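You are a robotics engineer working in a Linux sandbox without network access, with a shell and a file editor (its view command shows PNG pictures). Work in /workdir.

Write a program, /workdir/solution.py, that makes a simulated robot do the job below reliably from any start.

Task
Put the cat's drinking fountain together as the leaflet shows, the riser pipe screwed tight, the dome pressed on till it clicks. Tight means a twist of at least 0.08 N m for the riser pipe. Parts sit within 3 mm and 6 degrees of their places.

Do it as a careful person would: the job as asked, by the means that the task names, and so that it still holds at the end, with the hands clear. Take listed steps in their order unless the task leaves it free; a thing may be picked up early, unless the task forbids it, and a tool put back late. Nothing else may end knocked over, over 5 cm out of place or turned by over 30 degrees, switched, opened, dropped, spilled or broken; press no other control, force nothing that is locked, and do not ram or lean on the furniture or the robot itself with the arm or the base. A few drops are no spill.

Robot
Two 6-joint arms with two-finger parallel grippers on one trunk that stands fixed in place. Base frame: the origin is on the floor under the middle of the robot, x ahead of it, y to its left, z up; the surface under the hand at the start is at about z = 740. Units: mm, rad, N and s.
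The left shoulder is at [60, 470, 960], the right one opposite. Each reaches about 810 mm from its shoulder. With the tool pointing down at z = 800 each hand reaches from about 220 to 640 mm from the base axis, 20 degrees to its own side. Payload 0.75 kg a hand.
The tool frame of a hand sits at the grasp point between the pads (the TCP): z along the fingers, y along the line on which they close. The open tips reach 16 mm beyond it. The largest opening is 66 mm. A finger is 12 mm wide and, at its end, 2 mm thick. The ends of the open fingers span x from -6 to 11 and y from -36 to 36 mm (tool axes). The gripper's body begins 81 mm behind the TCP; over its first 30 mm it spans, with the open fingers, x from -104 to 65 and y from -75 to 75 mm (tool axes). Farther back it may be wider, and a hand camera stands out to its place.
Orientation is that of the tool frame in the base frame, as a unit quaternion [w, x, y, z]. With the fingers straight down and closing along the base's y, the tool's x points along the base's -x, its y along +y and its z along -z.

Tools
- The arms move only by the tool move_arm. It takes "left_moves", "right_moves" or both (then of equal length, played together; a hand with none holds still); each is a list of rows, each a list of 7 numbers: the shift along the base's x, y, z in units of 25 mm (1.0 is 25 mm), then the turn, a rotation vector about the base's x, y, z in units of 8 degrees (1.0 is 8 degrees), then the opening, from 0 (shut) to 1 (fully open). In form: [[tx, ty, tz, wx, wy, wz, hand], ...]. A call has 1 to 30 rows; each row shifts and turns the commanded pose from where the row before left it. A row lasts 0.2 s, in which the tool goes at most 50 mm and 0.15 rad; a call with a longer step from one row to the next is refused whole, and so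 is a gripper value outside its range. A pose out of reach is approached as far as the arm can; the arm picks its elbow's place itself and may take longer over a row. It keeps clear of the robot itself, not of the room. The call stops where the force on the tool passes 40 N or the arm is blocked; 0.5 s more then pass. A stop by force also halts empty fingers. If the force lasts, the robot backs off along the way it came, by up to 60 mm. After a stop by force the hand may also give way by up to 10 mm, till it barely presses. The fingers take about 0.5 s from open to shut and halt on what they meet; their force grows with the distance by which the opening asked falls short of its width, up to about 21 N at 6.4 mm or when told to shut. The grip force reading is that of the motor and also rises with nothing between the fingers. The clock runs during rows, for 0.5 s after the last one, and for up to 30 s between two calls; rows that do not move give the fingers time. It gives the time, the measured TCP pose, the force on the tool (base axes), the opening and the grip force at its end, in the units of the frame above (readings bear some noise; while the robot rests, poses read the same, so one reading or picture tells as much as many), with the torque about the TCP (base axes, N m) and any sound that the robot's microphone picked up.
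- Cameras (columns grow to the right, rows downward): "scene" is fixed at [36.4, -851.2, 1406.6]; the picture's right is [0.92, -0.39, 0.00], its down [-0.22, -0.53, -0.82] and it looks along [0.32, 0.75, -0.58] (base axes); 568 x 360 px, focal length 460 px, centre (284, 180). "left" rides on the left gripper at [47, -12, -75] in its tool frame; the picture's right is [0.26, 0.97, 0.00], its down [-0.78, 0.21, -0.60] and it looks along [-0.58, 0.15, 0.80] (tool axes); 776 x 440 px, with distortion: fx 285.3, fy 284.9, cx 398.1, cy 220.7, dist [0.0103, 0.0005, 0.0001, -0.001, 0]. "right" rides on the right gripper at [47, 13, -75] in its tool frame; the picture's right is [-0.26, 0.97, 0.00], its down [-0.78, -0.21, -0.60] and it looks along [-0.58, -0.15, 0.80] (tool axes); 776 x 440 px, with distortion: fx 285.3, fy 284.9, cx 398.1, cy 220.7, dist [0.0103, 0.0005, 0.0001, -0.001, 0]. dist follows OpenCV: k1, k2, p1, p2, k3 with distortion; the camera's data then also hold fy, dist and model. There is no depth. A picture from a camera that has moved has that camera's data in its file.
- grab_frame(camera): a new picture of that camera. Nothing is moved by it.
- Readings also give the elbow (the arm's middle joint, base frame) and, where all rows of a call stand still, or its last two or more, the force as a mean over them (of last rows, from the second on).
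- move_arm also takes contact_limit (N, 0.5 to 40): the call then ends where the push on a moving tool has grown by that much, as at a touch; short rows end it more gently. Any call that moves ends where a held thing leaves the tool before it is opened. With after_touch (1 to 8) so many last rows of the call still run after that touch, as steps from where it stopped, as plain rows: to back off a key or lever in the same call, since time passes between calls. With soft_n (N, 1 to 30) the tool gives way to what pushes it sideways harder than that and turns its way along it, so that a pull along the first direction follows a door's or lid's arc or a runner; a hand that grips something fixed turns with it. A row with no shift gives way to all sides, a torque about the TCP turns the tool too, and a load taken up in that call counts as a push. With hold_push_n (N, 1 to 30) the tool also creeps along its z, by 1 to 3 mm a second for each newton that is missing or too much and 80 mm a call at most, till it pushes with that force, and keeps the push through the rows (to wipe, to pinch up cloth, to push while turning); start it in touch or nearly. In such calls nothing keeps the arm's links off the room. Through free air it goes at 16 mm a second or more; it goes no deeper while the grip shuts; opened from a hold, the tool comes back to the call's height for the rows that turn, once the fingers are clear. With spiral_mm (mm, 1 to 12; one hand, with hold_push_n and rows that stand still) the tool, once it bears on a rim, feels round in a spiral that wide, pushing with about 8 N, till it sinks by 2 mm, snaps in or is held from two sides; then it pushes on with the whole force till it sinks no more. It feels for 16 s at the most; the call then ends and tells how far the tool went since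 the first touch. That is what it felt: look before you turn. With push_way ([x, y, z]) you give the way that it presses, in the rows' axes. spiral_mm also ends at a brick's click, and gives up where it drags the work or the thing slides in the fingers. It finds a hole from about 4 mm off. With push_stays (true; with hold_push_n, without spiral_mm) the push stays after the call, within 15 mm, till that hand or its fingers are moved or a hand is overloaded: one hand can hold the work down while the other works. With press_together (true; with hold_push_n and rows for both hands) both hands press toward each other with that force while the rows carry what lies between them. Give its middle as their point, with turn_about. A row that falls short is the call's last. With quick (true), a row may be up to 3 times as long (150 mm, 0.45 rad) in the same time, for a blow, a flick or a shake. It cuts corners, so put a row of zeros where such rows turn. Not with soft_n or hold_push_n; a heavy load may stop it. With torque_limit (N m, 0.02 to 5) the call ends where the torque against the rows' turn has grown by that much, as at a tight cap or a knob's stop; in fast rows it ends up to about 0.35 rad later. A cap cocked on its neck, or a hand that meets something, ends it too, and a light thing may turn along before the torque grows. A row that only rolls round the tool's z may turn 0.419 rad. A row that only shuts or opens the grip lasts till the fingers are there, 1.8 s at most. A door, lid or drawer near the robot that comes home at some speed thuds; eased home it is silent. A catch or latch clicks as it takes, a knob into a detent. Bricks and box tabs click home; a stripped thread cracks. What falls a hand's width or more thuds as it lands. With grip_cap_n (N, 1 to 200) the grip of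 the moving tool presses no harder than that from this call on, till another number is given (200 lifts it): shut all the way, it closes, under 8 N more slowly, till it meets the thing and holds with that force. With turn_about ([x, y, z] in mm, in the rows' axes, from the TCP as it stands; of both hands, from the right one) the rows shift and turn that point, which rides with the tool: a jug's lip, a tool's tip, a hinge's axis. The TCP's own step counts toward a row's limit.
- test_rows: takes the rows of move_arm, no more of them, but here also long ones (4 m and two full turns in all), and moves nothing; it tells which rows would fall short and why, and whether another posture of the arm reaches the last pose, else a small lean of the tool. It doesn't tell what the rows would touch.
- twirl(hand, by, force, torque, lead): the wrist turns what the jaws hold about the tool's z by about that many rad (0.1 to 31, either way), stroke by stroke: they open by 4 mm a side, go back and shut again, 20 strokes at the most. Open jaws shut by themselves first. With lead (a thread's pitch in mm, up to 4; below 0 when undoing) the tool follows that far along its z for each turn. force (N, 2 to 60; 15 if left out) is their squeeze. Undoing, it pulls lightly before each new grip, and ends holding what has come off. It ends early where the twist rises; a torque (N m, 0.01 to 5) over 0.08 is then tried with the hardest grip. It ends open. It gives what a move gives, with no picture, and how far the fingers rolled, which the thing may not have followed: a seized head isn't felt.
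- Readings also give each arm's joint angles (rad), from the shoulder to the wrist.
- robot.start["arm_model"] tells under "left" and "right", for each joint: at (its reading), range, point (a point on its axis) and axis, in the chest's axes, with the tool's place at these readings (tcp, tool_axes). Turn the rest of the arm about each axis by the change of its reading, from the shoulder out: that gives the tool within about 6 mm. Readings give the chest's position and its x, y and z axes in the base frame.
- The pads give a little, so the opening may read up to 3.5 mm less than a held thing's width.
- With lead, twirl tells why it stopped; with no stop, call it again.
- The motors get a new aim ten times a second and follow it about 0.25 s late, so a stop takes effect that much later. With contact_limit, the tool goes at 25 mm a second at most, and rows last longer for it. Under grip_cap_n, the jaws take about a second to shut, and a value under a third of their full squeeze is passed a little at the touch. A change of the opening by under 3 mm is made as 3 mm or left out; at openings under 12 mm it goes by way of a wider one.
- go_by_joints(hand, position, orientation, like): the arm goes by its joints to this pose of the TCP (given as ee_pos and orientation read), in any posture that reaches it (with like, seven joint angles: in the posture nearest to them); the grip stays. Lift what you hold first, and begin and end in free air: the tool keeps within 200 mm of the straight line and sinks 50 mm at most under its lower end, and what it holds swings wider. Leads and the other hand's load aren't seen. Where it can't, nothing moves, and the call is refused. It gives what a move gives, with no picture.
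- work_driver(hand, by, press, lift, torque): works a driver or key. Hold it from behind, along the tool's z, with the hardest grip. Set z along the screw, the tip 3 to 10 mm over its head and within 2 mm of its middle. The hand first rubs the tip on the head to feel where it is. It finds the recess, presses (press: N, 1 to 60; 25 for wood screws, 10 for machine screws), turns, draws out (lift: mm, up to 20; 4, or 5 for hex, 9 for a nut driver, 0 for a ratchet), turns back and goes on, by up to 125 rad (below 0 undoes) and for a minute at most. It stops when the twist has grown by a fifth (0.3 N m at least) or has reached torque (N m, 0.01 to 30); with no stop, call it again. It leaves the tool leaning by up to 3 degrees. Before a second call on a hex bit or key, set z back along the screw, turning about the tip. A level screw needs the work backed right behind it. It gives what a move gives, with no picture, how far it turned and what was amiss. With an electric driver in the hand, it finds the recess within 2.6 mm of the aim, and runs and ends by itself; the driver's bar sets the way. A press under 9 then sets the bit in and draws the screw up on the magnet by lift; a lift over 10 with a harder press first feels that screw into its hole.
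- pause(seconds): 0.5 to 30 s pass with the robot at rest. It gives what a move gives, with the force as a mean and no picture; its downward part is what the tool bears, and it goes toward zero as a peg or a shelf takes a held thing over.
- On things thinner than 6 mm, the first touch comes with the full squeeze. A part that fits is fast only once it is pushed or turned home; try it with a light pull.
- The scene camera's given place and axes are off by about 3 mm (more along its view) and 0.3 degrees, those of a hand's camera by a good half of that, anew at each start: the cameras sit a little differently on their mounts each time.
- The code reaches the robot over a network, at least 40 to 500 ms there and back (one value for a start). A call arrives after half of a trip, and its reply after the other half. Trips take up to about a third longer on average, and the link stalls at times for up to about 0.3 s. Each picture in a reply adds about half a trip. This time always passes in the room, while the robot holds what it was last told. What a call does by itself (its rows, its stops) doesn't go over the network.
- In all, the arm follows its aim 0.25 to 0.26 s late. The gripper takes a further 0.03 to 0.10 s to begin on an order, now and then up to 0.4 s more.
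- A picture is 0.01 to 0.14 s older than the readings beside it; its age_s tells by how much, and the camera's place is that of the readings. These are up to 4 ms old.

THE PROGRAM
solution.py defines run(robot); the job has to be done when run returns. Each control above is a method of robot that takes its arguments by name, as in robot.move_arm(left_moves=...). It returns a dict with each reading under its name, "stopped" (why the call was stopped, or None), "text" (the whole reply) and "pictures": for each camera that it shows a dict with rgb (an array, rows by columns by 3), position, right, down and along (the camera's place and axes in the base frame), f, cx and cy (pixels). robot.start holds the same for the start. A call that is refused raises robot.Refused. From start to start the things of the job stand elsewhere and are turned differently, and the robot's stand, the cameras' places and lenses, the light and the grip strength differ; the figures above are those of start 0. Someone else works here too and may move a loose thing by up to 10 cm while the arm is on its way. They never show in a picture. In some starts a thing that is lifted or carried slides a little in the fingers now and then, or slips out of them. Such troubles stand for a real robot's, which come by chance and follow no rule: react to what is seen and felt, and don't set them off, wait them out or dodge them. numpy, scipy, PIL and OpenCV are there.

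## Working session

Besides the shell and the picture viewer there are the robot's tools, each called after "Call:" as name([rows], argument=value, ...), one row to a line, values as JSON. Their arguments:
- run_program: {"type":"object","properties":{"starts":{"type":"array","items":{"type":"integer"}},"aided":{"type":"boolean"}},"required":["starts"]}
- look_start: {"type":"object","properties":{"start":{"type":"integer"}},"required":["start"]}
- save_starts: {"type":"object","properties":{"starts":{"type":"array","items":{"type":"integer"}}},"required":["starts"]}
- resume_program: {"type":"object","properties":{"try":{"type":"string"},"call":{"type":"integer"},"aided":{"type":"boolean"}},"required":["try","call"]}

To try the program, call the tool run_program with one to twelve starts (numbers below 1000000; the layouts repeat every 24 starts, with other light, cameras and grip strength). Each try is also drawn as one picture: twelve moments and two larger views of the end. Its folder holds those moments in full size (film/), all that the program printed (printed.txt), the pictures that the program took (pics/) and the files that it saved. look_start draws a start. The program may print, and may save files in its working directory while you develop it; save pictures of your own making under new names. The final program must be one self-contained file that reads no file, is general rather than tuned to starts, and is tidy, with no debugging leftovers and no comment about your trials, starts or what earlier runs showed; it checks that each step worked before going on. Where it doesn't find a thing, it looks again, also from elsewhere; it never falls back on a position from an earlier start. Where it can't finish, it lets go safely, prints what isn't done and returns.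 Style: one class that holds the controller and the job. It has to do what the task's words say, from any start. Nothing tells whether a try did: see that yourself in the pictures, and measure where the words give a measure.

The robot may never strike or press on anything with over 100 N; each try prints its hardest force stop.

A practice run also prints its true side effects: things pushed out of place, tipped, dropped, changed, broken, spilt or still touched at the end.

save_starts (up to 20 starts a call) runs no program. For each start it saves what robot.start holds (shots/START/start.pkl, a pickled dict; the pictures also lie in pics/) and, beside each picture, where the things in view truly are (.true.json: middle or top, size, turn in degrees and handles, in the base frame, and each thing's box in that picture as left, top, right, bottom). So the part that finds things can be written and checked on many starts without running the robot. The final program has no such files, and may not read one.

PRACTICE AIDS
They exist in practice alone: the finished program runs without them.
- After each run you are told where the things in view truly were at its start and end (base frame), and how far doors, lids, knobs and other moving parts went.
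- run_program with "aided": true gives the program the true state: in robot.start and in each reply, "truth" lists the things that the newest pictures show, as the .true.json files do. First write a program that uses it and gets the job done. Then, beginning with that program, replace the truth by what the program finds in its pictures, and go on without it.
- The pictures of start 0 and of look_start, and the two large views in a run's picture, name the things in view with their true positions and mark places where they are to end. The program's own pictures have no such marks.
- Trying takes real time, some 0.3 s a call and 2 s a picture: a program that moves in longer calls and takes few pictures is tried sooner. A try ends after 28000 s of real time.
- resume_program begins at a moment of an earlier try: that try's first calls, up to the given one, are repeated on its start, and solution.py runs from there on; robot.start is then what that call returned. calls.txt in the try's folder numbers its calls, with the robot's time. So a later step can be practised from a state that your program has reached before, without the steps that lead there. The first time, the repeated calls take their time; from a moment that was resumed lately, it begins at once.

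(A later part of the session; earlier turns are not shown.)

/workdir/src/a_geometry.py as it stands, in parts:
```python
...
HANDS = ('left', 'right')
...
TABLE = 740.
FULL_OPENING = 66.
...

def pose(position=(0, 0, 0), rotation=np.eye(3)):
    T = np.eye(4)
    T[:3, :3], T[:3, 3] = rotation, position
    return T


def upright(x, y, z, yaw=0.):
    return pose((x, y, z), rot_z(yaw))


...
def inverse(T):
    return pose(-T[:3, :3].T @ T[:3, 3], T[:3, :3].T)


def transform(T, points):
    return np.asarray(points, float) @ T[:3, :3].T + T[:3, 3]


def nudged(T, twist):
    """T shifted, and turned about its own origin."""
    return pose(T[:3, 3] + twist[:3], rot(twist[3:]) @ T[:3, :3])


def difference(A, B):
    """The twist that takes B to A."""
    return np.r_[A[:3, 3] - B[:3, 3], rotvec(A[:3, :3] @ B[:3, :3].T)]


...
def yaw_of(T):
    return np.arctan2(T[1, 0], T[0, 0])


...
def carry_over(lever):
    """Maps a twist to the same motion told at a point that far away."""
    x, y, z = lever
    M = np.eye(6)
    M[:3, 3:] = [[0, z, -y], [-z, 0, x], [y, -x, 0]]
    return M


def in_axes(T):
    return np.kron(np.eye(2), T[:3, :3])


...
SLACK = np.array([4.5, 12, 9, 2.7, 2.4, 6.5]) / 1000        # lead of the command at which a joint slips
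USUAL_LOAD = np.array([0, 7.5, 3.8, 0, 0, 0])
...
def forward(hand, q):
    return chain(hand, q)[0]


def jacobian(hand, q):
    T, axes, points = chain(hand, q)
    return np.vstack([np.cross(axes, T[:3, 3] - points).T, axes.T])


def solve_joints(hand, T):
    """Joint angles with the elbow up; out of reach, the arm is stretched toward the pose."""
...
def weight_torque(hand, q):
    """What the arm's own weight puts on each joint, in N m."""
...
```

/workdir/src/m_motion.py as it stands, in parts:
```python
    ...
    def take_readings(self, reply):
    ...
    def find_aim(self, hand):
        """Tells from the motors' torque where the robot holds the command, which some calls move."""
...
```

```bash
cd /workdir; cat runs/011_start7/printed.txt | cut -c1-170
```

```text
a (25, 0, 0) 1 [323.3 -19.1 860.5] [1042.  689. 1199.    0. 1251.   31.] [-4.1, -8.0, 0.6] [0.06, -0.02, -0.11] 6.4
a (-25, 0, 0) 1 [300.  -17.7 851.2] [1084.  675. 1255.    0. 1223.   65.] [4.4, 8.6, -2.9] [-0.09, -0.05, 0.05] 7.2
a (25, 0, 0) 1 [324.4 -18.2 861.4] [1040.  693. 1189.    2. 1258.   31.] [-4.0, -7.6, -0.1] [0.05, -0.02, -0.09] 8.1
a (-25, 0, 0) 1 [300.2 -19.  852. ] [1080.  670. 1264.    0. 1222.   63.] [4.0, 8.0, -1.6] [-0.08, -0.01, 0.1] 8.9
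a (25, 0, 0) 1 [323.1 -19.5 860.1] [1042.  686. 1204.    2. 1248.   31.] [-4.3, -7.3, -0.3] [0.02, -0.02, -0.05] 9.7
a (-25, 0, 0) 1 [300.4 -18.9 849.7] [1080.  674. 1264.    2. 1216.   63.] [4.5, 8.9, -2.0] [-0.09, -0.06, 0.09] 10.5
a (25, 0, 0) 1 [322.5 -16.5 860.9] [1045.  695. 1187.    2. 1258.   35.] [-4.4, -7.1, 0.8] [0.02, -0.01, -0.07] 11.3
a (-25, 0, 0) 1 [299.5 -16.9 851.3] [1084.  677. 1255.    2. 1223.   66.] [4.4, 8.2, -1.4] [-0.09, -0.04, 0.07] 12.1
a (25, 0, 0) 1 [323.7 -17.3 860.3] [1044.  695. 1189.    2. 1257.   33.] [-3.6, -7.8, -0.2] [0.06, 0.02, -0.05] 12.9
a (-25, 0, 0) 1 [299.8 -15.4 849.9] [1086.  684. 1246.    2. 1225.   66.] [4.8, 8.6, -1.5] [-0.1, -0.01, 0.11] 13.8
a (25, 0, 0) 1 [323.4 -17.8 858.9] [1044.  695. 1196.    2. 1250.   33.] [-4.4, -7.3, 1.4] [0.07, -0.01, -0.06] 14.6
a (-25, 0, 0) 1 [300.8 -17.7 850.1] [1082.  677. 1257.    2. 1220.   63.] [4.8, 8.0, -2.3] [-0.06, -0.03, 0.06] 15.4
b (2.5, 0, 0) 10 [321.8 -16.8 860.7] [1045.  693. 1192.    2. 1255.   31.] [-4.2, -7.3, -0.4] [-0.02, -0.04, -0.05] 18.0
b (-2.5, 0, 0) 10 [302.  -18.3 850.8] [1079.  677. 1255.    2. 1223.   65.] [4.7, 8.9, -1.7] [-0.06, 0.03, 0.04] 20.6
b (2.5, 0, 0) 10 [322.2 -17.2 860.5] [1045.  693. 1192.    2. 1255.   30.] [-4.8, -6.8, -0.4] [0.05, -0.06, -0.05] 23.3
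b (-2.5, 0, 0) 10 [302.4 -17.8 850.9] [1079.  681. 1250.    2. 1225.   65.] [4.8, 8.3, -1.8] [-0.07, 0.05, 0.1] 25.9
b (2.5, 0, 0) 10 [321.1 -17.5 860.8] [1047.  691. 1196.    2. 1253.   31.] [-5.1, -7.0, 0.0] [0.04, -0.07, -0.05] 28.5
b (-2.5, 0, 0) 10 [301.3 -18.4 850. ] [1080.  677. 1258.    2. 1220.   66.] [4.2, 8.8, -2.6] [-0.04, 0.06, 0.11] 31.1
c (0, 0, 0) 8 [301.1 -18.5 850.7] [1080.  674. 1260.    2. 1220.   66.] [4.6, 7.4, -1.3] [-0.04, 0.04, 0.05] 33.3
c (0, 0, 0) 8 [300.9 -18.5 851. ] [1080.  674. 1260.    2. 1220.   66.] [5.0, 6.5, -1.9] [-0.04, 0.03, 0.07] 35.5
c (0, 0, 0) 8 [300.8 -18.6 851.2] [1080.  672. 1262.    2. 1220.   66.] [4.3, 6.1, -1.6] [-0.02, 0.04, 0.06] 37.8
d (-0.5, 0, 0) 1 [300.8 -18.7 851.5] [1080.  672. 1262.    2. 1220.   66.] [2.6, 5.2, -1.5] [-0.02, 0.05, 0.07] 38.6
d (-0.5, 0, 0) 1 [300.8 -18.6 851.6] [1080.  672. 1262.    2. 1220.   66.] [2.9, 5.5, -0.9] [-0.06, 0.02, 0.07] 39.4
d (-0.5, 0, 0) 1 [300.5 -18.5 851.7] [1080.  672. 1262.    2. 1220.   68.] [3.2, 5.6, -1.2] [-0.04, 0.05, 0.04] 40.2
d (-0.5, 0, 0) 1 [299.1 -17.6 851.7] [1084.  672. 1262.    2. 1220.   72.] [4.5, 5.7, -1.6] [-0.02, 0.01, 0.05] 41.0
d (-0.5, 0, 0) 1 [298.7 -17.8 851.2] [1084.  672. 1264.    2. 1218.   72.] [4.8, 7.5, -1.0] [-0.05, 0.06, 0.07] 41.8
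d (-0.5, 0, 0) 1 [298.5 -18.4 851.1] [1084.  670. 1265.    2. 1218.   72.] [4.2, 8.4, -0.3] [-0.05, 0.01, 0.06] 42.6
d (-0.5, 0, 0) 1 [298.3 -18.3 851.2] [1086.  670. 1267.    2. 1218.   73.] [2.6, 6.3, -1.6] [-0.01, -0.01, 0.06] 43.4
d (-0.5, 0, 0) 1 [297.  -17.8 850.7] [1087.  668. 1271.    2. 1215.   75.] [5.2, 8.0, -1.5] [-0.05, 0.05, 0.06] 44.2
d (-0.5, 0, 0) 1 [296.8 -17.9 850.8] [1087.  668. 1271.    2. 1215.   75.] [4.2, 9.0, -1.3] [-0.04, 0.02, 0.04] 45.1
d (-0.5, 0, 0) 1 [296.7 -18.  851. ] [1087.  667. 1272.    2. 1215.   75.] [5.0, 8.3, -1.2] [-0.02, 0.03, 0.06] 45.9
d (-0.5, 0, 0) 1 [295.5 -18.  851.4] [1091.  665. 1274.    2. 1213.   77.] [4.1, 8.1, -1.5] [-0.07, 0.06, 0.08] 46.7
d (-0.5, 0, 0) 1 [295.4 -18.  851.5] [1091.  665. 1274.    2. 1213.   77.] [4.4, 8.5, -2.0] [-0.03, 0.06, 0.06] 47.5
d (-0.5, 0, 0) 1 [295.3 -18.1 851.7] [1091.  665. 1274.    2. 1213.   79.] [4.2, 7.9, -1.9] [-0.03, 0.03, 0.08] 48.3
d (-0.5, 0, 0) 1 [294.2 -17.6 851.8] [1093.  663. 1276.    2. 1213.   80.] [3.5, 4.4, -2.0] [-0.05, 0.02, 0.06] 49.1
d (-0.5, 0, 0) 1 [294.1 -17.7 851.6] [1093.  663. 1276.    2. 1213.   80.] [5.0, 7.7, -1.5] [-0.06, 0.07, 0.08] 49.9
d (-0.5, 0, 0) 1 [294.  -17.7 851.6] [1093.  663. 1278.    2. 1213.   80.] [4.5, 7.4, -1.3] [-0.05, 0.03, 0.11] 50.8
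e (0, 0, -15) 1 [294.6 -16.6 846.8] [1093.  663. 1295.    2. 1178.   80.] [1.7, 3.2, 0.7] [-0.07, -0.01, 0.0] 51.6
e (0, 0, -0.5) 1 [294.4 -16.8 845.7] [1093.  663. 1299.    2. 1173.   80.] [1.4, 2.9, 1.6] [-0.07, 0.02, 0.01] 52.4
e (0, 0, -0.5) 1 [294.4 -16.8 845.5] [1093.  663. 1299.    2. 1173.   80.] [1.8, 4.0, 1.4] [-0.05, 0.04, -0.03] 53.2
e (0, 0, -0.5) 1 [293.9 -17.3 844.6] [1093.  663. 1302.    2. 1171.   80.] [2.5, 2.9, 1.4] [-0.06, 0.06, 0.02] 54.0
e (0, 0, -0.5) 1 [293.9 -17.2 844.5] [1093.  663. 1302.    2. 1171.   80.] [-1.3, -1.5, 1.3] [-0.03, 0.03, 0.07] 54.8
e (0, 0, -0.5) 1 [294.4 -16.3 844.5] [1093.  663. 1302.    2. 1166.   80.] [1.6, 1.3, 1.5] [-0.06, 0.07, 0.07] 55.6
e (0, 0, -0.5) 1 [294.3 -16.4 844.4] [1094.  663. 1304.    2. 1166.   80.] [2.2, 2.0, 1.9] [-0.04, 0.04, 0.07] 56.5
e (0, 0, -0.5) 1 [294.2 -16.4 844. ] [1094.  663. 1304.    2. 1164.   80.] [1.1, 2.1, 1.0] [-0.04, 0.05, 0.01] 57.3
e (0, 0, -0.5) 1 [294.1 -16.6 843.8] [1094.  663. 1304.    2. 1164.   80.] [-1.2, -2.6, 1.2] [0.02, 0.03, 0.06] 58.1
e (0, 0, -0.5) 1 [294.1 -16.5 843.5] [1094.  665. 1304.    2. 1164.   80.] [-1.0, -1.3, 1.2] [-0.07, 0.0, -0.01] 58.9
e (0, 0, -0.5) 1 [294.1 -16.6 843. ] [1094.  665. 1304.    2. 1162.   80.] [-0.1, -2.7, 1.1] [-0.04, 0.03, 0.03] 59.7
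e (0, 0, -0.5) 1 [294.  -16.6 842.9] [1094.  665. 1304.    2. 1162.   80.] [-0.9, -1.9, 1.6] [-0.08, 0.03, 0.02] 60.5
e (0, 0, -0.5) 1 [294.1 -16.5 842.6] [1094.  665. 1304.    2. 1162.   80.] [-1.4, -1.6, 1.2] [-0.05, 0.03, 0.04] 61.4
f (0, 0, 0, 0, 0, 60) 1 [294.1 -15.8 842.1] [1094.  667. 1306.    2. 1157.   30.] [0.6, 1.9, 1.9] [-0.08, 0.02, -0.01] 62.2
f (0, 0, 0, 0, 0, -60) 1 [294.2 -15.6 841.9] [1094.  667. 1307.    2. 1155.   79.] [1.4, 1.7, 1.3] [-0.07, 0.01, 0.05] 63.0
f (0, 0, 0, 0, 0, 60) 1 [294.5 -15.7 841.3] [1094.  667. 1309.    0. 1150.   28.] [0.3, 1.8, 2.2] [-0.05, -0.02, -0.02] 63.8
f (0, 0, 0, 0, 0, -60) 1 [294.1 -15.8 840.9] [1094.  667. 1309.    2. 1154.   73.] [1.5, 2.0, 2.0] [-0.07, -0.05, 0.04] 64.6
f (0, 0, 0, 0, 0, 60) 1 [293.8 -15.6 840.8] [1094.  667. 1309.    3. 1152.   26.] [0.7, 0.6, 1.8] [-0.06, -0.01, -0.01] 65.4
f (0, 0, 0, 0, 0, -60) 1 [294.7 -16.1 840.5] [1094.  667. 1311.   -2. 1148.   86.] [2.5, 1.5, 1.4] [-0.04, 0.06, 0.02] 66.3
f (0, 0, 0, 0, 0, 60) 1 [294.4 -15.8 840.3] [1094.  667. 1311.    0. 1148.   30.] [1.0, 0.8, 1.5] [-0.08, 0.0, -0.04] 67.1
f (0, 0, 0, 0, 0, -60) 1 [294.3 -15.9 840.2] [1094.  667. 1311.    0. 1148.   80.] [1.2, 1.5, 1.2] [-0.05, -0.02, 0.06] 67.9
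```

```bash
cd /workdir
cat > src/b_shapes.py <<'E'


# ---------------------------------------------------------------------------------------------- parts

def ring(radius, z, count=40):
    a = np.arange(count) * 2 * np.pi / count
    return np.c_[radius * np.cos(a), radius * np.sin(a), np.full(count, z)]


def frame(length, width, z, radius=0., x=0., y=0.):
    """A level rectangle with rounded corners."""
    corners = []
    for k, (sx, sy) in enumerate(((1, 1), (-1, 1), (-1, -1), (1, -1))):
        for a in (k + np.linspace(0, 1, 5 if radius else 1)) * np.pi / 2:
            corners.append((x + sx * (length / 2 - radius) + radius * np.cos(a),
                            y + sy * (width / 2 - radius) + radius * np.sin(a), z))
    return np.array(corners)


def block(length, width, low, high, radius=0., x=0., y=0.):
    return np.vstack([frame(length, width, z, radius, x, y) for z in (low, high)])


def soft_block(length, width, height, radius):
    """A block with all its edges rounded."""
    return np.vstack([block(length - 2 * inset, width - 2 * inset, rise, height - rise, radius - inset + .01)
                      for inset, rise in radius * np.array([(0, 1), (.3, .3), (1, 0)])])


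def turned(*profile, count=40):
    return np.vstack([ring(radius, z, count) for radius, z in profile])


def rod(radius, low, high, count=40):
    return turned((radius, low), (radius, high), count=count)


def curve(points, channel, sign, role='edge'):
    """A closed edge, the 'hull' of the points, or their hull where it is the 'skyline' of the whole part.

    The sign is that of the step in the channel from outside to inside."""
    return Record(points=points, channel=channel, sign=sign, role=role)


def make_shape(curves, solids, mark=None, dots=(), bore=None, is_round=False):
    """A mark is the blob that gives a part away: channel, sign, height, radius and how far off its middle may be."""
    corners = np.vstack(solids)
    return Record(curves=curves, mark=mark, dots=np.reshape(dots, (-1, 3)), bore=bore, is_round=is_round,
                  solids=[np.unique(ConvexHull(s).equations.round(3), axis=0) for s in solids],
                  low=corners.min(0), high=corners.max(0), radius=np.hypot(*corners.T[:2]).max())


def make_shapes():
    """The parts as they lie, with z = 0 at the foot."""
    both = (1, -1)
    pump, stud = soft_block(44, 36, 32.4, 2.7), turned((4.8, 32), (4.8, 40), (4.3, 41))
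    foam, carbon = soft_block(16, 34, 30, 2.2), soft_block(45, 90, 15, 2.2)
    spigot = turned((5.7, 80), (5.7, 94.3), (5, 95))
    dome = turned((19.8, 0), *[(.3 + 19.5 * np.cos(a), 12.4 + 9.6 * np.sin(a)) for a in np.linspace(0, np.pi / 2, 7)])
    return {
        'basin': make_shape(
            [curve(np.vstack([block(200, 150, 6, 62, 12.5), frame(188, 138, 0, 6.5)]), 'blue', 1, 'hull'),
             curve(frame(45.1, 37.1, 16), 'red', -1), curve(frame(93, 43, 16), 'red', 1),
             *[curve(frame(17.1, 35.1, 16, x=34.55 * s), 'red', -1) for s in both]],
            [block(2.5, 140, 0, 62, x=98.7 * s) for s in both] + [block(190, 2.5, 0, 62, y=73.7 * s) for s in both]
            + [block(8, 110, 0, 40, x=94 * s) for s in both], mark=('blue', 1, 30, 60, 70)),
        'pump': make_shape([curve(pump, 'light', -1, 'skyline'), curve(stud, 'light', 1, 'hull')],
                           [pump, rod(4.8, 32, 41, 16)], mark=('light', 1, 37, 5, 8)),
        'foam': make_shape([curve(foam, 'yellow', 1, 'hull')], [foam], mark=('yellow', 1, 17, 14, 14)),
        'pipe': make_shape(
            [curve(rod(8, 0, 83.8), 'orange', 1, 'skyline'), curve(spigot, 'orange', 1, 'skyline'),
             curve(ring(2.7, 95), 'red', -1)],
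            [rod(8, 0, 83.8, 20), rod(5.7, 80, 95, 20)], mark=('orange', 1, 55, 10, 30), is_round=True),
        'deck': make_shape(
            [curve(frame(189, 139, 4.6, 8), 'red', 1), curve(ring(8.5, 17), 'light', -1), curve(ring(14.9, 17), 'light', 1),
             *[curve(frame(46.4, 91.2, 8.8, x=55 * s), 'light', -1) for s in both],
             *[curve(frame(52.4, 97.2, 8.8, x=55 * s), 'light', 1) for s in both]],
            [block(189, 139, 0, 4.6, 8), rod(14.9, 0, 17, 20)], mark=('yellow-white', 1, 5, 55, 60), bore=(8.5, 0, 17),
            dots=[(55 * s + 9.68 * (i - 1.5), 10.34 * (j - 3.5), 4.6) for s in both for i in range(4) for j in range(8)]),
        'filter': make_shape(
            [curve(carbon, 'green', 1, 'hull'), *[curve(frame(34.4, 37.1, 15, y=21.2 * s), 'green', -1) for s in both]],
            [carbon], mark=('green', 1, 10, 28, 35)),
        'dish': make_shape(
            [curve(frame(198.6, 149.1, 17.4, 2.3), 'light', 1), curve(ring(8.35, 26), 'light', -1),
             curve(ring(14.7, 26), 'light', 1)],
            [block(198.6, 149.1, 0, 9.2), rod(14.7, 0, 26, 20), *[block(2, 149, 0, 17.4, x=98.3 * s) for s in both],
             *[block(198, 2, 0, 17.4, y=73.5 * s) for s in both]], mark=('light', -1, 26, 8, 8), bore=(8.35, 0, 26),
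            dots=[(78 * s, 15 * (j - 3), 9.2) for s in both for j in range(7)]),
        'spacer': make_shape(
            [curve(rod(13.4, 0, 22), 'light', 1, 'hull'), curve(ring(8.4, 22), 'light', -1)],
            [rod(13.4, 0, 22, 20)], mark=('light', 1, 15, 14, 16), bore=(8.4, 0, 22), is_round=True),
        'saucer': make_shape(
            [curve(rod(41.8, 7.9, 9), 'teal', 1, 'hull'), curve(ring(8.4, 18), 'teal', -1), curve(ring(13.4, 18), 'light', 1)],
            [rod(41.8, 2, 5, 20), rod(13.4, 0, 18, 20)], mark=('teal', 1, 9, 36, 25), bore=(8.4, 0, 18), is_round=True),
        'dome': make_shape([curve(dome, 'teal', 1, 'hull'), curve(ring(2.1, 22), 'light', -1)],
                           [turned((19.8, 0), (19.8, 12.4), (14, 19.2), (4, 22), count=16)],
                           mark=('teal', 1, 13, 18, 14), is_round=True),
        'socket': make_shape([], [rod(13, 0, 15, 12)], is_round=True),
        'tray': make_shape([curve(frame(300, 260, 11, 12), 'light', -1)], [block(300, 260, 0, 4)]),
    }


def make_finger(side):
    """A finger in the tool's axes, with the origin on its pad."""
    blade = np.array([(9.3, 0, 16), (.5, 0, 16), (9.3, 2, 16), (.5, 2, 16), (-22.5, 6.5, -54), (-22.5, 26, -54),
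                      (21.6, 4.4, -39.6), (21.6, 22, -39.6), (-22, 7, -64), (18, 8, -64), (-22, 26, -64), (18, 26, -64)])
    root = np.array([(x, y, z) for y in (6, 27) for x, z in
                     ((20, -37), (26, -41), (28.5, -48), (26, -55), (19, -59), (10, -80), (-22, -80), (0, -40))])
    blade, root = blade * [1, side, 1], root * [1, side, 1]
    return make_shape([curve(blade, 'light', -1, 'skyline')], [blade, root])


SHAPES = make_shapes()
FINGERS = {side: make_finger(side) for side in (1, -1)}
E
cat > src/c_vision.py <<'E'


# ------------------------------------------------------------------------------------------- pictures

CHANNELS = {'light': (.34, .33, .33), 'red': (1, 0, 0), 'blue': (-1, 0, 1), 'yellow': (.5, .5, -1), 'green': (-.5, 1, -.5),
            'orange': (1, -.5, -.5), 'teal': (-1, .5, .5), 'yellow-white': (1.5, 0, -.8)}


def make_view(picture):
    axes = Rotation.from_matrix(np.array([picture['right'], picture['down'], picture['along']]).T).as_matrix()
    return Record(pose=pose(picture['position'], axes), rgb=np.asarray(picture['rgb'], np.float32), layers={},
                  focal=np.array([picture['f'], picture.get('fy', picture['f'])]),
                  centre=np.array([picture['cx'], picture['cy']]) - .5, distortion=picture.get('dist', np.zeros(5)))


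def layer(view, channel, blur=.7):
    if (channel, blur) not in view.layers:
        view.layers[channel, blur] = cv2.GaussianBlur(view.rgb @ np.float32(CHANNELS[channel]), (0, 0), blur)
    return view.layers[channel, blur]


def slope(view, channel, blur):
    """The channel's gradient, levelled off so that strong edges count alike."""
    if (channel, -blur) not in view.layers:
        g = np.dstack(np.gradient(layer(view, channel, blur))[::-1]) * np.float32(blur)
        view.layers[channel, -blur] = g / np.sqrt((g ** 2).sum(2, keepdims=True) + 40)
    return view.layers[channel, -blur]


def project(view, X):
    """Pixels of points given in the camera's axes."""
    x, y = (np.clip(X[..., k] / np.maximum(X[..., 2], 1), -4, 4) for k in (0, 1))
    k1, k2, p1, p2, k3 = view.distortion
    r = x * x + y * y
    swell = 1 + r * (k1 + r * (k2 + r * k3))
    return np.stack([x * swell + 2 * p1 * x * y + p2 * (r + 2 * x * x),
                     y * swell + 2 * p2 * x * y + p1 * (r + 2 * y * y)], -1) * view.focal + view.centre


def sample(image, pixels, border=cv2.BORDER_REPLICATE):
    values = cv2.remap(image, pixels.reshape(len(pixels), -1, 2).astype(np.float32), None, cv2.INTER_LINEAR, borderMode=border)
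    return values.reshape(pixels.shape[:-1] + image.shape[2:])


def hidden(shape, points, eye, margin, beyond=False):
    """Whether the shape, grown by margin, lies on the way from the eye to each point (all in its own axes)."""
    rays = points - eye
    covered = np.zeros(len(points), bool)
    nearest = np.clip(-(rays @ eye) / (rays ** 2).sum(1), 0, 9 if beyond else 1)
    close = np.linalg.norm(eye + nearest[:, None] * rays, axis=1) < np.hypot(shape.radius, max(shape.high[2], -shape.low[2])) + 9
    for planes in shape.solids if close.any() else ():
        rate = rays[close] @ planes[:, :3].T + 1e-9
        t = (margin - planes[:, :3] @ eye - planes[:, 3]) / rate
        covered[close] |= np.where(rate < 0, t, 0).max(1) < np.where(rate > 0, t, 9).min(1).clip(None, 9 if beyond else 1)
    if shape.bore and not beyond:
        radius, low, high = shape.bore
        through = np.ones(len(points), bool)
        for z in (high, np.maximum(points[:, 2], low)):
            crossing = eye + rays * ((z - eye[2]) / (rays[:, 2] - 1e-9))[:, None]
            through &= np.hypot(*crossing.T[:2]) < radius - margin
        covered &= ~through
    return covered


def in_sight(view, T, points, screens):
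    """Which points of a thing at T lie in the picture and behind none of the screens (shape, pose, margin)."""
    X = transform(inverse(view.pose) @ T, points)
    pixels = project(view, X)
    seen = (X[:, 2] > 25) & (pixels > 4).all(1) & (pixels < np.array(view.rgb.shape[1::-1]) - 5).all(1)
    for shape, place, margin in screens:
        if seen.any():
            back = inverse(place)
            seen[seen] = ~hidden(shape, transform(back @ T, points[seen]), transform(back, view.pose[:3, 3]), margin)
    return seen


def outline(view, shape, T, spacing):
    """Points along the curves that the shape doesn't hide itself, with inward normals in the picture."""
    C = inverse(view.pose) @ T
    eye = inverse(C)[:3, 3]
    pieces = []
    for index, line in enumerate(shape.curves):
        corners = line.points
        if line.role != 'edge':
            ahead = corners.mean(0) - eye
            across = np.cross(ahead, (.6, .8, 0))
            basis = np.array([across, np.cross(ahead, across), ahead])
            X = (corners - eye) @ (basis.T / np.linalg.norm(basis, axis=1))
            if X[:, 2].min() < 1:
                continue
            corners = corners[cv2.convexHull(np.float32(X[:, :2] / X[:, 2:]), returnPoints=False, clockwise=True)[:, 0]]
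        sides = np.roll(corners, -1, 0) - corners
        rays = corners + sides / 2 - eye
        lengths = np.linalg.norm(np.cross(sides, rays), axis=1) / (rays ** 2).sum(1) * view.focal[0] + 1e-9
        ends = np.cumsum(lengths)
        count = int(np.clip(ends[-1] / spacing, 10, 250))
        along = (np.arange(count) + .5) * ends[-1] / count
        k = np.searchsorted(ends, along)
        points = corners[k] + sides[k] * (1 - (ends[k] - along) / lengths[k])[:, None]
        keep = ~hidden(shape, points, eye, -.6, beyond=line.role == 'skyline')
        pieces.append(np.c_[points, sides[k] / np.linalg.norm(sides[k], axis=1)[:, None], np.full(count, index)][keep])
    table = np.vstack(pieces + [np.zeros((0, 7))])
    points = table[:, :3]
    tangents = project(view, transform(C, points + .05 * table[:, 3:6])) - project(view, transform(C, points))
    normals = tangents[:, ::-1] * [1, -1] / (np.linalg.norm(tangents, axis=1)[:, None] + 1e-12)
    return points, normals, table[:, 6].astype(int)


def find_edges(view, shape, T, screens, reach):
    """For each outline point in sight: the point, its normal, the pixel of the likeliest edge nearby and a weight."""
    points, normals, curves = outline(view, shape, T, 4.)
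    seen = in_sight(view, T, points, screens)
    points, normals, curves = points[seen], normals[seen], curves[seen]
    pixels = project(view, transform(inverse(view.pose) @ T, points))
    strength = np.zeros(len(points))
    offsets = np.arange(-reach - 1.5, reach + 1.6, .5)
    for index in np.unique(curves):
        own, line = curves == index, shape.curves[index]
        n = normals[own, None, None]
        strips = pixels[own, None, None] + offsets[:, None, None] * n + np.arange(-1, 2)[:, None] * n[..., ::-1] * [1, -1]
        profile = sample(layer(view, line.channel), strips).mean(2)
        step = line.sign * (profile[:, 4:] - profile[:, :-4]) / 2
        before, peak, after = step[:, :-2], step[:, 1:-1], step[:, 2:]
        merit = np.where((peak >= before) & (peak > after), peak, 0) * np.exp(-(offsets[3:-3] / reach) ** 2)
        best = np.arange(len(merit)), merit.argmax(1)
        between = (before - after)[best] / np.minimum((before - 2 * peak + after)[best], -1e-6)
        pixels[own] += (offsets[3:-3][best[1]] + .25 * between.clip(-1, 1))[:, None] * normals[own]
        strength[own] = peak[best] * (merit[best] > 0)
    return points, normals, pixels, np.clip((strength - 1.5) / 6, 0, 1)


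def find_dots(view, shape, T, screens):
    """The like for the small dark holes; each counts once along each of the picture's axes."""
    wider = [(other, place, margin + 3) for other, place, margin in screens] + [(shape, T, -.3)]
    points = shape.dots[in_sight(view, T, shape.dots, wider)]
    if not len(points):
        return points, np.zeros((0, 2)), np.zeros((0, 2)), np.zeros(0)
    C = inverse(view.pose) @ T
    patch = np.array([(x, y, 0) for x in range(-6, 7) for y in range(-6, 7) if x * x + y * y <= 36]) * .75
    centres = points.copy()
    for _ in range(3):
        grey = sample(layer(view, 'light'), project(view, transform(C, centres[:, None] + patch)))
        light, dark = np.percentile(grey, 60, axis=1), grey.min(1)
        mass = np.maximum((.6 * light + .4 * dark)[:, None] - grey, 0) + 1e-9
        mass /= mass.sum(1, keepdims=True)
        centres += mass @ patch
    weights = 3 * np.clip((light - dark - 10) / 25, 0, 1) * (mass @ (patch ** 2).sum(1) < 5.3)
    return (np.repeat(points, 2, 0), np.tile(np.eye(2), (len(points), 1)),
            np.repeat(project(view, transform(C, centres)), 2, 0), np.repeat(weights, 2))


def align(view, shape, T, span, swing):
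    """The best match of the outline within span mm and swing rad of T, sought in the level plane, coarse to fine."""
    pixel = np.linalg.norm(T[:3, 3] - view.pose[:3, 3]) / view.focal[0]
    swing = 0 if shape.is_round else swing
    step = max(span / 9, 1.5 * pixel)
    while True:
        blur = round(max(1.2, .6 * step / pixel), 1)
        grid = np.arange(-np.ceil(span / step), np.ceil(span / step) + 1) * step
        shifts = np.array([(x, y, 0) for x in grid for y in grid])
        turn = 1.6 * step / shape.radius
        best = -np.inf, T
        for angle in np.linspace(-swing, swing, 2 * int(np.ceil(swing / turn)) + 1):
            trial = nudged(T, [0, 0, 0, 0, 0, angle])
            points, normals, curves = outline(view, shape, trial, max(5., 2 * blur))
            X = transform(inverse(view.pose) @ trial, points)[:, None] + shifts @ view.pose[:3, :3]
            score = np.zeros(len(shifts))
            for index in np.unique(curves):
                own, line = curves == index, shape.curves[index]
                slopes = sample(slope(view, line.channel, blur), project(view, X[own]), cv2.BORDER_CONSTANT)
                score += line.sign * np.einsum('psk,pk->s', slopes, normals[own])
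            score /= np.sqrt(len(points) + 1)
            if score.max() > best[0]:
                best = score.max(), pose(shifts[score.argmax()]) @ trial
        T = best[1]
        if step < 2 * pixel:
            return T
        span, swing, step = 1.2 * step, min(swing, 1.2 * turn), max(step / 3, 1.5 * pixel)


def pixel_rates(view, points, normals, origin):
    """How far world points move along their normals in the picture, per twist about origin."""
    X = transform(inverse(view.pose), points)
    scaled = normals * view.focal / X[:, 2:]
    rate = np.c_[scaled, -(scaled * X[:, :2]).sum(1) / X[:, 2]] @ view.pose[:3, :3].T
    return np.c_[rate, np.cross(points - origin, rate)]


def fit(view, shapes, expected, starts, covariance, screens):
    """Fits the camera and the shapes to the picture, given the covariance of their twists from where they are expected.

    Gives the poses, the picture's information (matrix and vector), and for each shape how many points
    were in sight and the share of them that met an edge."""
    camera = view.pose
    expected, poses = [camera] + expected, [camera] + starts
    twists = np.concatenate([difference(a, b) for a, b in zip(poses, expected)])
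    for reach in (7, 5, 3.5, 2.5, 2):
        carried = poses[0] @ inverse(camera)
        matches = []
        for k, shape in enumerate(shapes, 1):
            cover = [(other, carried @ place, margin) for other, place, margin in screens]
            cover += [(other, poses[j], 1.) for j, other in enumerate(shapes, 1) if j != k]
            found = [find_edges(view, shape, poses[k], cover, reach)]
            if reach < 4:
                found.append(find_dots(view, shape, poses[k], cover))
            matches.append([np.concatenate(column) for column in zip(*found)])
        for cutoff in (1.5 * reach, reach, max(.7 * reach, 1.5)):
            matrix, vector, scores = np.zeros_like(covariance), np.zeros(len(covariance)), []
            for k, (points, normals, pixels, weights) in enumerate(matches, 1):
                points = transform(poses[k], points)
                miss = ((pixels - project(view, transform(inverse(view.pose), points))) * normals).sum(1)
                trust = weights * np.maximum(1 - (miss / cutoff) ** 2, 0) ** 2 / (.5 * reach) ** 2
                J = np.zeros((len(points), len(covariance)))
                J[:, :6] = -pixel_rates(view, points, normals, poses[0][:3, 3])
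                J[:, 6 * k:6 * k + 6] = pixel_rates(view, points, normals, poses[k][:3, 3])
                matrix += J.T @ (J * trust[:, None])
                vector += J.T @ (trust * (miss + J @ twists))
                scores.append(Record(count=len(points), share=((np.abs(miss) < 1.2) & (weights > .2)).sum() / max(len(points), 1)))
            twists = covariance @ np.linalg.solve(np.eye(len(covariance)) + matrix @ covariance, vector)
            poses = [nudged(T, twist) for T, twist in zip(expected, twists.reshape(-1, 6))]
            view.pose = poses[0]
    view.pose = camera
    return Record(poses=poses[1:], camera=poses[0], matrix=matrix, vector=vector, scores=scores)


def blobs(view, shape, screens, count):
    """Places on the table where the shape's mark shows, the plainest first."""
    channel, sign, height, radius, _ = shape.mark
    step = max(2., radius / 6)
    grid = np.stack(np.meshgrid(np.arange(150, 740, step), np.arange(-700, 700, step), [TABLE + 2 + height]), -1)[:, :, 0]
    pixels = project(view, transform(inverse(view.pose), grid))
    valid = sample(view.free, pixels, cv2.BORDER_CONSTANT)
    values = sign * sample(layer(view, channel), pixels) * valid
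    (inner, seen), (outer, around) = [[cv2.GaussianBlur(image, (0, 0), share * radius / step) for image in (values, valid)]
                                      for share in (.55, 1.4)]
    contrast = (inner / (seen + .01) - outer / (around + .01)) * np.minimum(seen, .7) / .7
    peaks = (contrast == cv2.dilate(contrast, np.ones((7, 7)))) & (contrast > 4)
    places = grid[peaks][np.argsort(-contrast[peaks])]
    for other, T, margin in screens:
        places = places[~hidden(other, transform(inverse(T), places), transform(inverse(T), view.pose[:3, 3]), margin, True)]
    return places[:count, :2]
E
cat > src/k_class.py <<'E'


# -------------------------------------------------------------------------------------------- the job

THINGS = ('basin', 'deck', 'dish', 'saucer', 'filter 1', 'filter 2', 'pipe', 'dome', 'foam 1', 'foam 2', 'pump', 'spacer',
          'socket', 'tray 1', 'tray 2')
JOINTS, FLEX, MOUNT, DRIFT = slice(0, 6), slice(6, 12), slice(12, 18), slice(18, 24)
ARM_SPREAD = np.r_[.02, .02, .02, .05, .03, .035, 0, .0015, .0025, .01, .01, 0, 1.5, 1.5, 1.8, .003, .003, .003,
                   .5, .5, .5, .0015, .0015, .0015]
PICTURE_SPREAD = np.r_[.1, .1, .15, .0007, .0007, .0007]
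OUTLINE_SPREAD = np.r_[.12, .12, .25, .003, .003, .001]


class Unfinished(Exception):
    """A step that can't be done."""


class Fountain:
    def __init__(self, robot):
        self.robot = robot
        self.arms = {
            hand: Record(name=hand, slot=24 * k, error=np.zeros(24), q=None, read_bias=np.zeros(6), opening=FULL_OPENING,
                         lead=np.c_[np.zeros(6), SLACK], lead_cov=np.array([np.diag([0, (.2 * s) ** 2]) for s in SLACK]))
            for k, hand in enumerate(HANDS)}
        self.things = {name: Record(name=name, slot=48 + 6 * k, shape=SHAPES[name.split()[0]], parent=None, offset=None)
                       for k, name in enumerate(THINGS)}
        self.covariance = np.diag(np.r_[ARM_SPREAD, ARM_SPREAD, np.zeros(6 * len(THINGS))] ** 2)
        self.take_readings(robot.start)
        for hand, arm in self.arms.items():
            arm.mount = inverse(forward(hand, arm.q)) @ make_view(robot.start['pictures'][hand]).pose
            self.find_aim(hand)

    # ------------------------------------------------------------------------------------------ belief

    def joint_error(self, hand, q):
        error = self.arms[hand].error
        return error[JOINTS] + error[FLEX] * (weight_torque(hand, q) - USUAL_LOAD)

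    def tool(self, hand):
        """Where the tool truly is."""
        arm = self.arms[hand]
        return nudged(forward(hand, arm.q + self.joint_error(hand, arm.q)), arm.error[DRIFT])

    def joints_for(self, hand, T):
        """The joint readings at which the tool truly is at T."""
        q = solve_joints(hand, nudged(T, -self.arms[hand].error[DRIFT]))
        return q - self.joint_error(hand, q - self.arms[hand].error[JOINTS])

    def note_joints(self, hand, q):
        """Takes new joint angles; what was learnt of the error at the old ones fades with the way gone."""
        arm = self.arms[hand]
        if arm.q is not None:
            kept = np.exp(-np.linalg.norm((q - arm.q) * [1, 1, .6, .6, .4, .3]) / .5)
            own = arm.slot + np.arange(24)[DRIFT]
            arm.error[DRIFT] *= kept
            self.covariance[own] *= kept
            self.covariance[:, own] *= kept
            self.covariance[own, own] += (1 - kept ** 2) * ARM_SPREAD[DRIFT] ** 2
        arm.q = q

    def where(self, name):
        if name is None or name in HANDS:
            return self.tool(name) if name else np.eye(4)
        return self.where(self.things[name].parent) @ self.things[name].offset

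    def sensitivity(self, name, point):
        """The twist, at a point, of a tool or thing per change of the belief."""
        rates = np.zeros((6, len(self.covariance)))
        if name in HANDS:
            arm = self.arms[name]
            J = jacobian(name, arm.q + self.joint_error(name, arm.q))
            rates[:, arm.slot:arm.slot + 24] = np.c_[J, J * (weight_torque(name, arm.q) - USUAL_LOAD), np.zeros((6, 6)), np.eye(6)]
        elif name:
            thing = self.things[name]
            rates = self.sensitivity(thing.parent, self.where(name)[:3, 3])
            rates[:, thing.slot:thing.slot + 6] = in_axes(self.where(thing.parent))
        return carry_over(point - self.where(name)[:3, 3]) @ rates

    def attach(self, name, parent, T, spread):
        """Believes afresh that a thing is at T, and that it goes along with parent: a hand, a thing or None."""
        thing = self.things[name]
        own = thing.slot + np.arange(6)
        axes = in_axes(self.where(parent))
        thing.parent, thing.offset = parent, inverse(self.where(parent)) @ T
        self.covariance[own] = self.covariance[:, own] = 0
        self.covariance[np.ix_(own, own)] = axes.T @ np.diag(np.square(spread)) @ axes

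    def forget(self, name):
        self.things[name].parent = self.things[name].offset = None

    def known(self, name):
        thing = self.things[name]
        return thing.offset is not None and (thing.parent not in self.things or self.known(thing.parent))

    def fingers(self, hand):
        return [(FINGERS[side], self.tool(hand) @ pose((0, side * self.arms[hand].gap / 2, 0))) for side in (1, -1)]

    # ------------------------------------------------------------------------------------------ seeing

    def take_view(self, hand, picture=None):
        arm = self.arms[hand]
        view = make_view(picture or self.robot.grab_frame(camera=hand)['pictures'][hand])
        q = solve_joints(hand, view.pose @ inverse(arm.mount))
        arm.read_bias += .5 * (q - arm.read - arm.read_bias)
        self.note_joints(hand, q)
        view.hand, view.pose = hand, self.camera(hand)
        rows, columns = view.rgb.shape[:2]
        pixels = np.stack(np.meshgrid(np.arange(2, columns, 4), np.arange(2, rows, 4)), -1).reshape(-1, 2)
        far = np.c_[(pixels - view.centre) / view.focal, np.ones(len(pixels))] * 200
        free = in_sight(view, view.pose, far, [(shape, T, 3.) for shape, T in self.fingers(hand)])
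        view.free = cv2.resize(np.float32(free).reshape(-1, len(range(2, columns, 4))), (columns, rows))
        return view

    def camera(self, hand):
        arm = self.arms[hand]
        return self.tool(hand) @ nudged(arm.mount, arm.error[MOUNT])

    def camera_sensitivity(self, hand):
        rates = self.sensitivity(hand, self.camera(hand)[:3, 3])
        rates[:, self.arms[hand].slot + np.arange(24)[MOUNT]] = in_axes(self.tool(hand))
        return rates

    def screens(self, but=()):
        """All that may hide something, with the margins to keep from it."""
        return ([(shape, T, 2.5) for hand in HANDS for shape, T in self.fingers(hand)]
                + [(thing.shape, self.where(name), 1.) for name, thing in self.things.items()
                   if self.known(name) and name not in but and not name.startswith('tray')])

    def match(self, view, shapes, poses, rates, screens, starts=None):
        """Fits shapes whose poses depend on the belief by these rates; changes nothing."""
        view.pose = self.camera(view.hand)
        rates = np.vstack([self.camera_sensitivity(view.hand)] + rates)
        covariance = rates @ self.covariance @ rates.T + np.diag(np.r_[PICTURE_SPREAD, np.tile(OUTLINE_SPREAD, len(shapes))] ** 2)
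        if starts is None:
            starts = []
            for k, (shape, T) in enumerate(zip(shapes, poses), 1):
                relative = np.zeros((6, len(covariance)))
                relative[:, :6], relative[:, 6 * k:6 * k + 6] = -carry_over(T[:3, 3] - view.pose[:3, 3]), np.eye(6)
                spread = np.sqrt(np.diag(relative @ covariance @ relative.T))
                pixel = np.linalg.norm(T[:3, 3] - view.pose[:3, 3]) / view.focal[0]
                span = 3 * spread[:3].max()
                starts.append(align(view, shape, T, span, min(3 * spread[5], np.pi / 2)) if span > 7 * pixel else T)
        result = fit(view, shapes, poses, starts, covariance, screens)
        result.rates, result.covariance = rates, covariance
        return result

    def match_things(self, view, names, starts=None):
        poses = [self.where(name) for name in names]
        return self.match(view, [self.things[name].shape for name in names], poses,
                          [self.sensitivity(name, T[:3, 3]) for name, T in zip(names, poses)], self.screens(names), starts)

    def absorb(self, view, result):
        """Corrects the belief by a match."""
        link = self.covariance @ result.rates.T
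        gain = link @ np.linalg.inv(np.eye(len(result.matrix)) + result.matrix @ result.covariance)
        change = gain @ result.vector
        self.covariance -= gain @ result.matrix @ link.T
        self.covariance = (self.covariance + self.covariance.T) / 2
        for arm in self.arms.values():
            arm.error += change[arm.slot:arm.slot + 24]
        for thing in self.things.values():
            if thing.offset is not None:
                thing.offset = nudged(thing.offset, change[thing.slot:thing.slot + 6])
        view.pose = self.camera(view.hand)

    def shown(self, view, name):
        """How many points of a thing's outline the picture should show, and what share of all they are."""
        T = self.where(name)
        points = outline(view, self.things[name].shape, T, 4.)[0]
        count = in_sight(view, T, points, self.screens([name])).sum()
        return count, count / max(len(points), 1)

    def observe(self, view, names):
        """Corrects the belief by those of the things that the picture shows as expected; tells which these are."""
        names = [name for name in names if self.known(name) and self.shown(view, name)[0] >= 14]
        while names:
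            result = self.match_things(view, names)
            shares = [score.share * (score.count >= 10) for score in result.scores]
            if min(shares) >= .45:
                self.absorb(view, result)
                break
            del names[int(np.argmin(shares))]
        return names

    def detect(self, view, name, places=None, span=None):
        """Seeks a thing that stands anywhere in the picture."""
        shape = self.things[name].shape
        self.forget(name)
        if places is None:
            places, span = blobs(view, shape, self.screens(), 3), shape.mark[4]
        height, doubt = {'basin': (0, .1), 'tray': (0, .1), 'deck': (4, .3), 'dish': (4, .3)}.get(name.split()[0], (2, 2))
        best = None
        for x, y in places:
            T = align(view, shape, upright(x, y, TABLE + height), span, np.pi / 2)
            self.attach(name, None, T, [30, 30, doubt, .002, .002, .3])
            result = self.match_things(view, [name], [T])
            score, (_, visible) = result.scores[0], self.shown(view, name)
            self.note(name, x, y, score, visible)
            if score.count >= 15 and visible > .5 and score.share > (best[0] if best else .62):
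                best = score.share, T, result
        self.forget(name)
        if best:
            self.attach(name, None, best[1], [30, 30, doubt, .002, .002, .3])
            self.absorb(view, best[2])
        return bool(best)

    def note(self, *a):
        pass

E
cat > off.py <<'E'
"""offline helpers"""
import pickle,json,time,sys,glob
src=''.join(open(f).read() for f in sorted(glob.glob('/workdir/src/*.py')))
exec(compile(src,'main','exec'))
np.set_printoptions(precision=1,suppress=True,linewidth=200)
NAMES={'fountain basin':'basin','water pump':'pump','foam block':'foam','filter deck':'deck','carbon filter':'filter','drinking dish':'dish','spacer':'spacer','cascade saucer':'saucer','riser pipe':'pipe','bubbler dome':'dome','dish tray':'tray','filter tray':'tray'}
def draw(f,view,names=None,sc=1):
    im=cv2.resize(view.rgb.astype(np.uint8),None,fx=sc,fy=sc,interpolation=cv2.INTER_CUBIC); view.pose=f.camera(view.hand)
    items=[(f.things[n].shape,f.where(n),f.screens([n])) for n in names or f.things if f.known(n)]+[(s,T,[]) for s,T in f.fingers(view.hand)]
    for s,T,scr in items:
        P,n,m,w=find_edges(view,s,T,scr,2.5); uv=project(view,transform(inverse(view.pose)@T,P))
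        for u,mm,ww in zip(uv,m,w): cv2.circle(im,tuple(np.round(((u+.5)*sc-.5)*8).astype(int)),7,(0,255,0) if ww>.2 and np.linalg.norm(u-mm)<1.2 else (255,0,0),-1,cv2.LINE_AA,3)
    return im
def mont(ims,out,cols=2):
    h,w=ims[0].shape[:2]; M=np.zeros((h*((len(ims)+cols-1)//cols),w*cols,3),np.uint8)
    for k,i in enumerate(ims): M[h*(k//cols):h*(k//cols)+i.shape[0],w*(k%cols):w*(k%cols)+i.shape[1]]=i
    cv2.imwrite(out,M[...,::-1])
E
cat > t2.py <<'E'
from off import *
s=int(sys.argv[1]); L=pickle.load(open(f'runs/008_start{s}/log.pkl','rb'))
f=Fountain(Record(start=pickle.load(open(f'shots/{s}/start.pkl','rb')))); f.note=lambda n,x,y,sc,v:print('      ',n,round(x),round(y),sc.count,round(sc.share,2),round(v,2))
ims=[]; TR={}
for l in L:
    for t in l['truth'] if isinstance(l['truth'],list) else l['truth']['things']: TR[t['name'],tuple(t['centre'])]=t
for l in L:
    t0=time.time(); f.take_readings(l['reply']); v=f.take_view(l['hand'],l['pic'])
    seen=f.observe(v,THINGS); print(l['hand'],'seen',seen)
    for n in THINGS[:12]:
        if not f.known(n) and f.detect(v,n): print('   found',n)
    for n,m in (('tray 1','deck'),('tray 2','dish')):
        if not f.known(n) and f.known(m) and f.detect(v,n,[f.where(m)[:2,3]],90): print('   found',n)
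    print('   t',round(time.time()-t0,1)); ims.append(draw(f,v))
for n in THINGS:
    if f.known(n):
        T=f.where(n); t=min((t for t in TR.values() if NAMES[t['name']]==n.split()[0]),key=lambda t:np.hypot(*(T[:2,3]-t['centre'][:2])))
        print(n,T[:3,3]-[*t['centre'][:2],t['foot_top_z'][0]],round((np.degrees(yaw_of(T))-t['yaw']+45)%90-45,1))
for a in f.arms.values(): print(a.error*np.r_[[1000]*12,1,1,1,[1000]*3,1,1,1,[1000]*3])
mont(ims[:6],'pics/a.png'); mont(ims[6:],'pics/b.png')
E
OMP_NUM_THREADS=1 python3 t2.py 1
```

```text
left seen []
       basin 660 -10 66 0.58 0.47
       basin 280 470 237 0.14 0.93
       basin 340 280 222 0.05 0.86
       deck 608 299 321 0.9 1.0
       deck 737 52 167 0.13 0.59
       deck 324 171 469 0.12 0.95
   found deck
       dish 700 264 98 0.32 0.84
       dish 698 280 100 0.27 0.87
       dish 700 232 92 0.35 0.81
       saucer 336 536 51 0.1 0.85
       saucer 696 2 34 0.35 0.85
       saucer 540 32 44 0.25 0.88
       filter 1 332 201 74 0.14 0.71
       filter 1 486 163 74 0.08 1.0
       filter 1 467 280 75 1.0 1.0
   found filter 1
       filter 2 332 201 73 0.14 0.71
       filter 2 486 163 74 0.08 1.0
       filter 2 463 359 74 1.0 1.0
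   found filter 2
       pipe 314 208 36 0.25 1.0
       pipe 450 178 40 0.32 1.0
       pipe 256 532 40 0.28 1.0
       dome 693 20 23 0.35 1.0
       dome 525 38 22 0.18 0.78
       dome 348 548 22 0.14 0.8
       foam 1 327 201 22 0.91 1.0
       foam 1 481 166 19 1.0 1.0
       foam 1 264 567 19 0.37 1.0
   found foam 1
       foam 2 330 201 22 0.91 1.0
       foam 2 264 567 19 0.37 1.0
       foam 2 579 0 6 0.67 0.47
   found foam 2
       pump 544 188 36 1.0 1.0
       pump 562 26 26 0.35 0.88
       pump 564 10 25 0.4 0.78
   found pump
       spacer 719 -5 5 0.4 0.3
       spacer 178 572 26 0.27 1.0
       spacer 201 2 23 0.26 0.96
       tray 1 653 275 130 0.83 1.0
   found tray 1
   t 3.1
left seen ['foam 2']
       basin 500 -240 21 0.29 0.25
       basin 360 500 183 0.17 0.83
       basin 320 320 200 0.02 0.82
       dish 516 -246 45 0.53 0.56
       dish 446 -166 59 0.24 0.57
       dish 264 560 113 0.1 0.74
       saucer 510 -280 40 0.98 1.0
       saucer 336 536 60 0.08 1.0
       saucer 444 536 34 0.12 0.46
   found saucer
       pipe 252 534 41 0.2 1.0
       pipe 430 -184 12 0.17 0.35
       pipe 482 -226 35 0.23 1.0
       dome 339 167 9 0.11 0.21
       dome 333 239 11 0.09 0.29
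       dome 258 545 31 0.26 1.0
       spacer 614 -289 13 0.54 0.8
       spacer 425 -217 21 0.29 1.0
       spacer 738 -460 20 0.15 0.95
   t 1.4
left seen ['filter 2', 'tray 1']
       basin 540 -100 48 0.88 0.26
       basin 540 500 168 0.17 0.78
       basin 370 500 200 0.16 0.87
       dish 340 568 85 0.11 0.56
       dish 554 -166 44 0.25 0.52
       dish 486 390 117 0.09 0.7
       pipe 338 540 41 0.22 1.0
       pipe 478 4 27 0.19 0.72
       pipe 484 -120 37 0.14 0.87
       dome 591 -139 19 0.32 0.96
       dome 456 17 24 0.25 0.8
       dome 342 554 30 0.23 1.0
       spacer 561 -208 20 0.55 0.95
       spacer 614 -252 20 0.2 1.0
       spacer 610 -156 18 0.33 0.9
   t 1.5
left seen ['deck', 'filter 1', 'filter 2', 'foam 1', 'pump', 'tray 1']
       basin 580 -110 125 0.34 0.74
       basin 660 500 166 0.21 0.79
       basin 460 30 130 0.74 0.72
   found basin
       dish 468 152 86 0.15 0.55
       dish 526 388 114 0.1 0.6
       dish 490 388 124 0.29 0.66
       pipe 508 4 34 0.24 0.9
       pipe 578 -104 23 0.17 0.58
       pipe 552 10 27 0.26 0.66
       dome 447 131 29 0.03 0.86
       dome 495 -67 23 0.22 0.79
       dome 534 -61 25 0.24 0.86
       spacer 717 -252 20 0.45 1.0
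       spacer 600 -159 16 0.38 0.68
       spacer 540 -7 26 0.42 1.0
   t 1.8
left seen ['basin', 'deck', 'filter 1', 'filter 2', 'pump', 'tray 1']
       dish 568 -8 83 0.33 0.67
       dish 738 568 110 0.08 0.88
       dish 526 388 99 0.19 0.51
       pipe 552 14 25 0.36 0.62
       pipe 644 18 26 0.15 0.78
       pipe 516 8 35 0.2 0.85
       dome 645 -7 21 0.48 0.72
       dome 564 -55 26 0.23 0.89
       dome 555 554 30 0.2 1.0
       spacer 717 -247 18 0.44 0.9
       spacer 537 -5 26 0.5 1.0
       spacer 593 14 23 0.22 0.81
   t 1.0
right seen ['basin', 'saucer']
       dish 670 -326 113 0.82 0.91
       dish 350 -324 138 0.28 0.81
       dish 720 -436 55 0.25 0.57
   found dish
       pipe 474 -348 40 0.78 1.0
       pipe 456 -214 40 0.2 1.0
       pipe 418 -258 40 0.22 1.0
   found pipe
       dome 513 -418 21 1.0 0.79
       dome 552 -337 22 0.27 0.78
       dome 507 -22 21 0.43 0.81
   found dome
       spacer 738 -457 15 0.13 0.48
       spacer 677 -457 10 0.2 0.52
       spacer 211 -642 24 0.25 1.0
       tray 2 660 -322 78 0.94 0.62
   found tray 2
   t 1.1
right seen []
       spacer 530 247 18 0.44 0.9
       spacer 437 243 20 0.5 1.0
       spacer 362 182 10 0.3 0.55
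   t 0.2
right seen ['dome', 'tray 2']
       spacer 547 161 15 0.6 0.64
       spacer 467 -467 27 0.11 1.0
       spacer 425 -460 28 0.14 1.0
   t 0.5
right seen ['basin', 'dish', 'saucer', 'pipe', 'dome', 'tray 2']
       spacer 558 168 23 0.39 1.0
       spacer 439 -462 28 0.07 1.0
       spacer 549 -464 28 0.11 1.0
   t 0.5
right seen ['basin', 'deck', 'dish', 'saucer', 'tray 2']
       spacer 635 91 15 0.2 0.46
       spacer 738 -441 7 0.43 0.15
       spacer 519 -462 29 0.14 0.93
   t 0.3
left seen ['deck', 'filter 1', 'filter 2', 'pipe', 'foam 1', 'pump', 'tray 1', 'tray 2']
       spacer 528 -460 17 0.0 0.81
       spacer 449 -376 19 0.42 0.95
       spacer 481 -443 3 0.0 0.1
   t 0.4
left seen ['tray 1', 'tray 2']
       spacer 533 -252 21 0.52 0.81
       spacer 682 -175 20 0.5 0.83
       spacer 738 -212 8 0.62 0.14
   t 0.4
right seen ['dish', 'saucer', 'pipe', 'tray 2']
       spacer 673 -457 2 0.5 0.27
       spacer 411 -287 25 0.16 0.77
       spacer 738 -441 17 0.0 0.86
   t 0.3
right seen []
       spacer 544 257 21 0.43 0.84
       spacer 540 327 14 0.36 0.58
       spacer 437 285 23 0.3 0.89
   t 0.7Traceback (most recent call last):
  File "/workdir/t2.py", line 17, in <module>
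    T=f.where(n); t=min((t for t in TR.values() if NAMES[t['name']]==n.split()[0]),key=lambda t:np.hypot(*(T[:2,3]-t['centre'][:2])))
                    ~~~^^^^^^^^^^^^^^^^^^^^^^^^^^^^^^^^^^^^^^^^^^^^^^^^^^^^^^^^^^^^^^^^^^^^^^^^^^^^^^^^^^^^^^^^^^^^^^^^^^^^^^^^^^^^^^
  File "/workdir/t2.py", line 17, in <genexpr>
    T=f.where(n); t=min((t for t in TR.values() if NAMES[t['name']]==n.split()[0]),key=lambda t:np.hypot(*(T[:2,3]-t['centre'][:2])))
                                                   ~~~~~^^^^^^^^^^^
KeyError: 'fountain leaflet'
```

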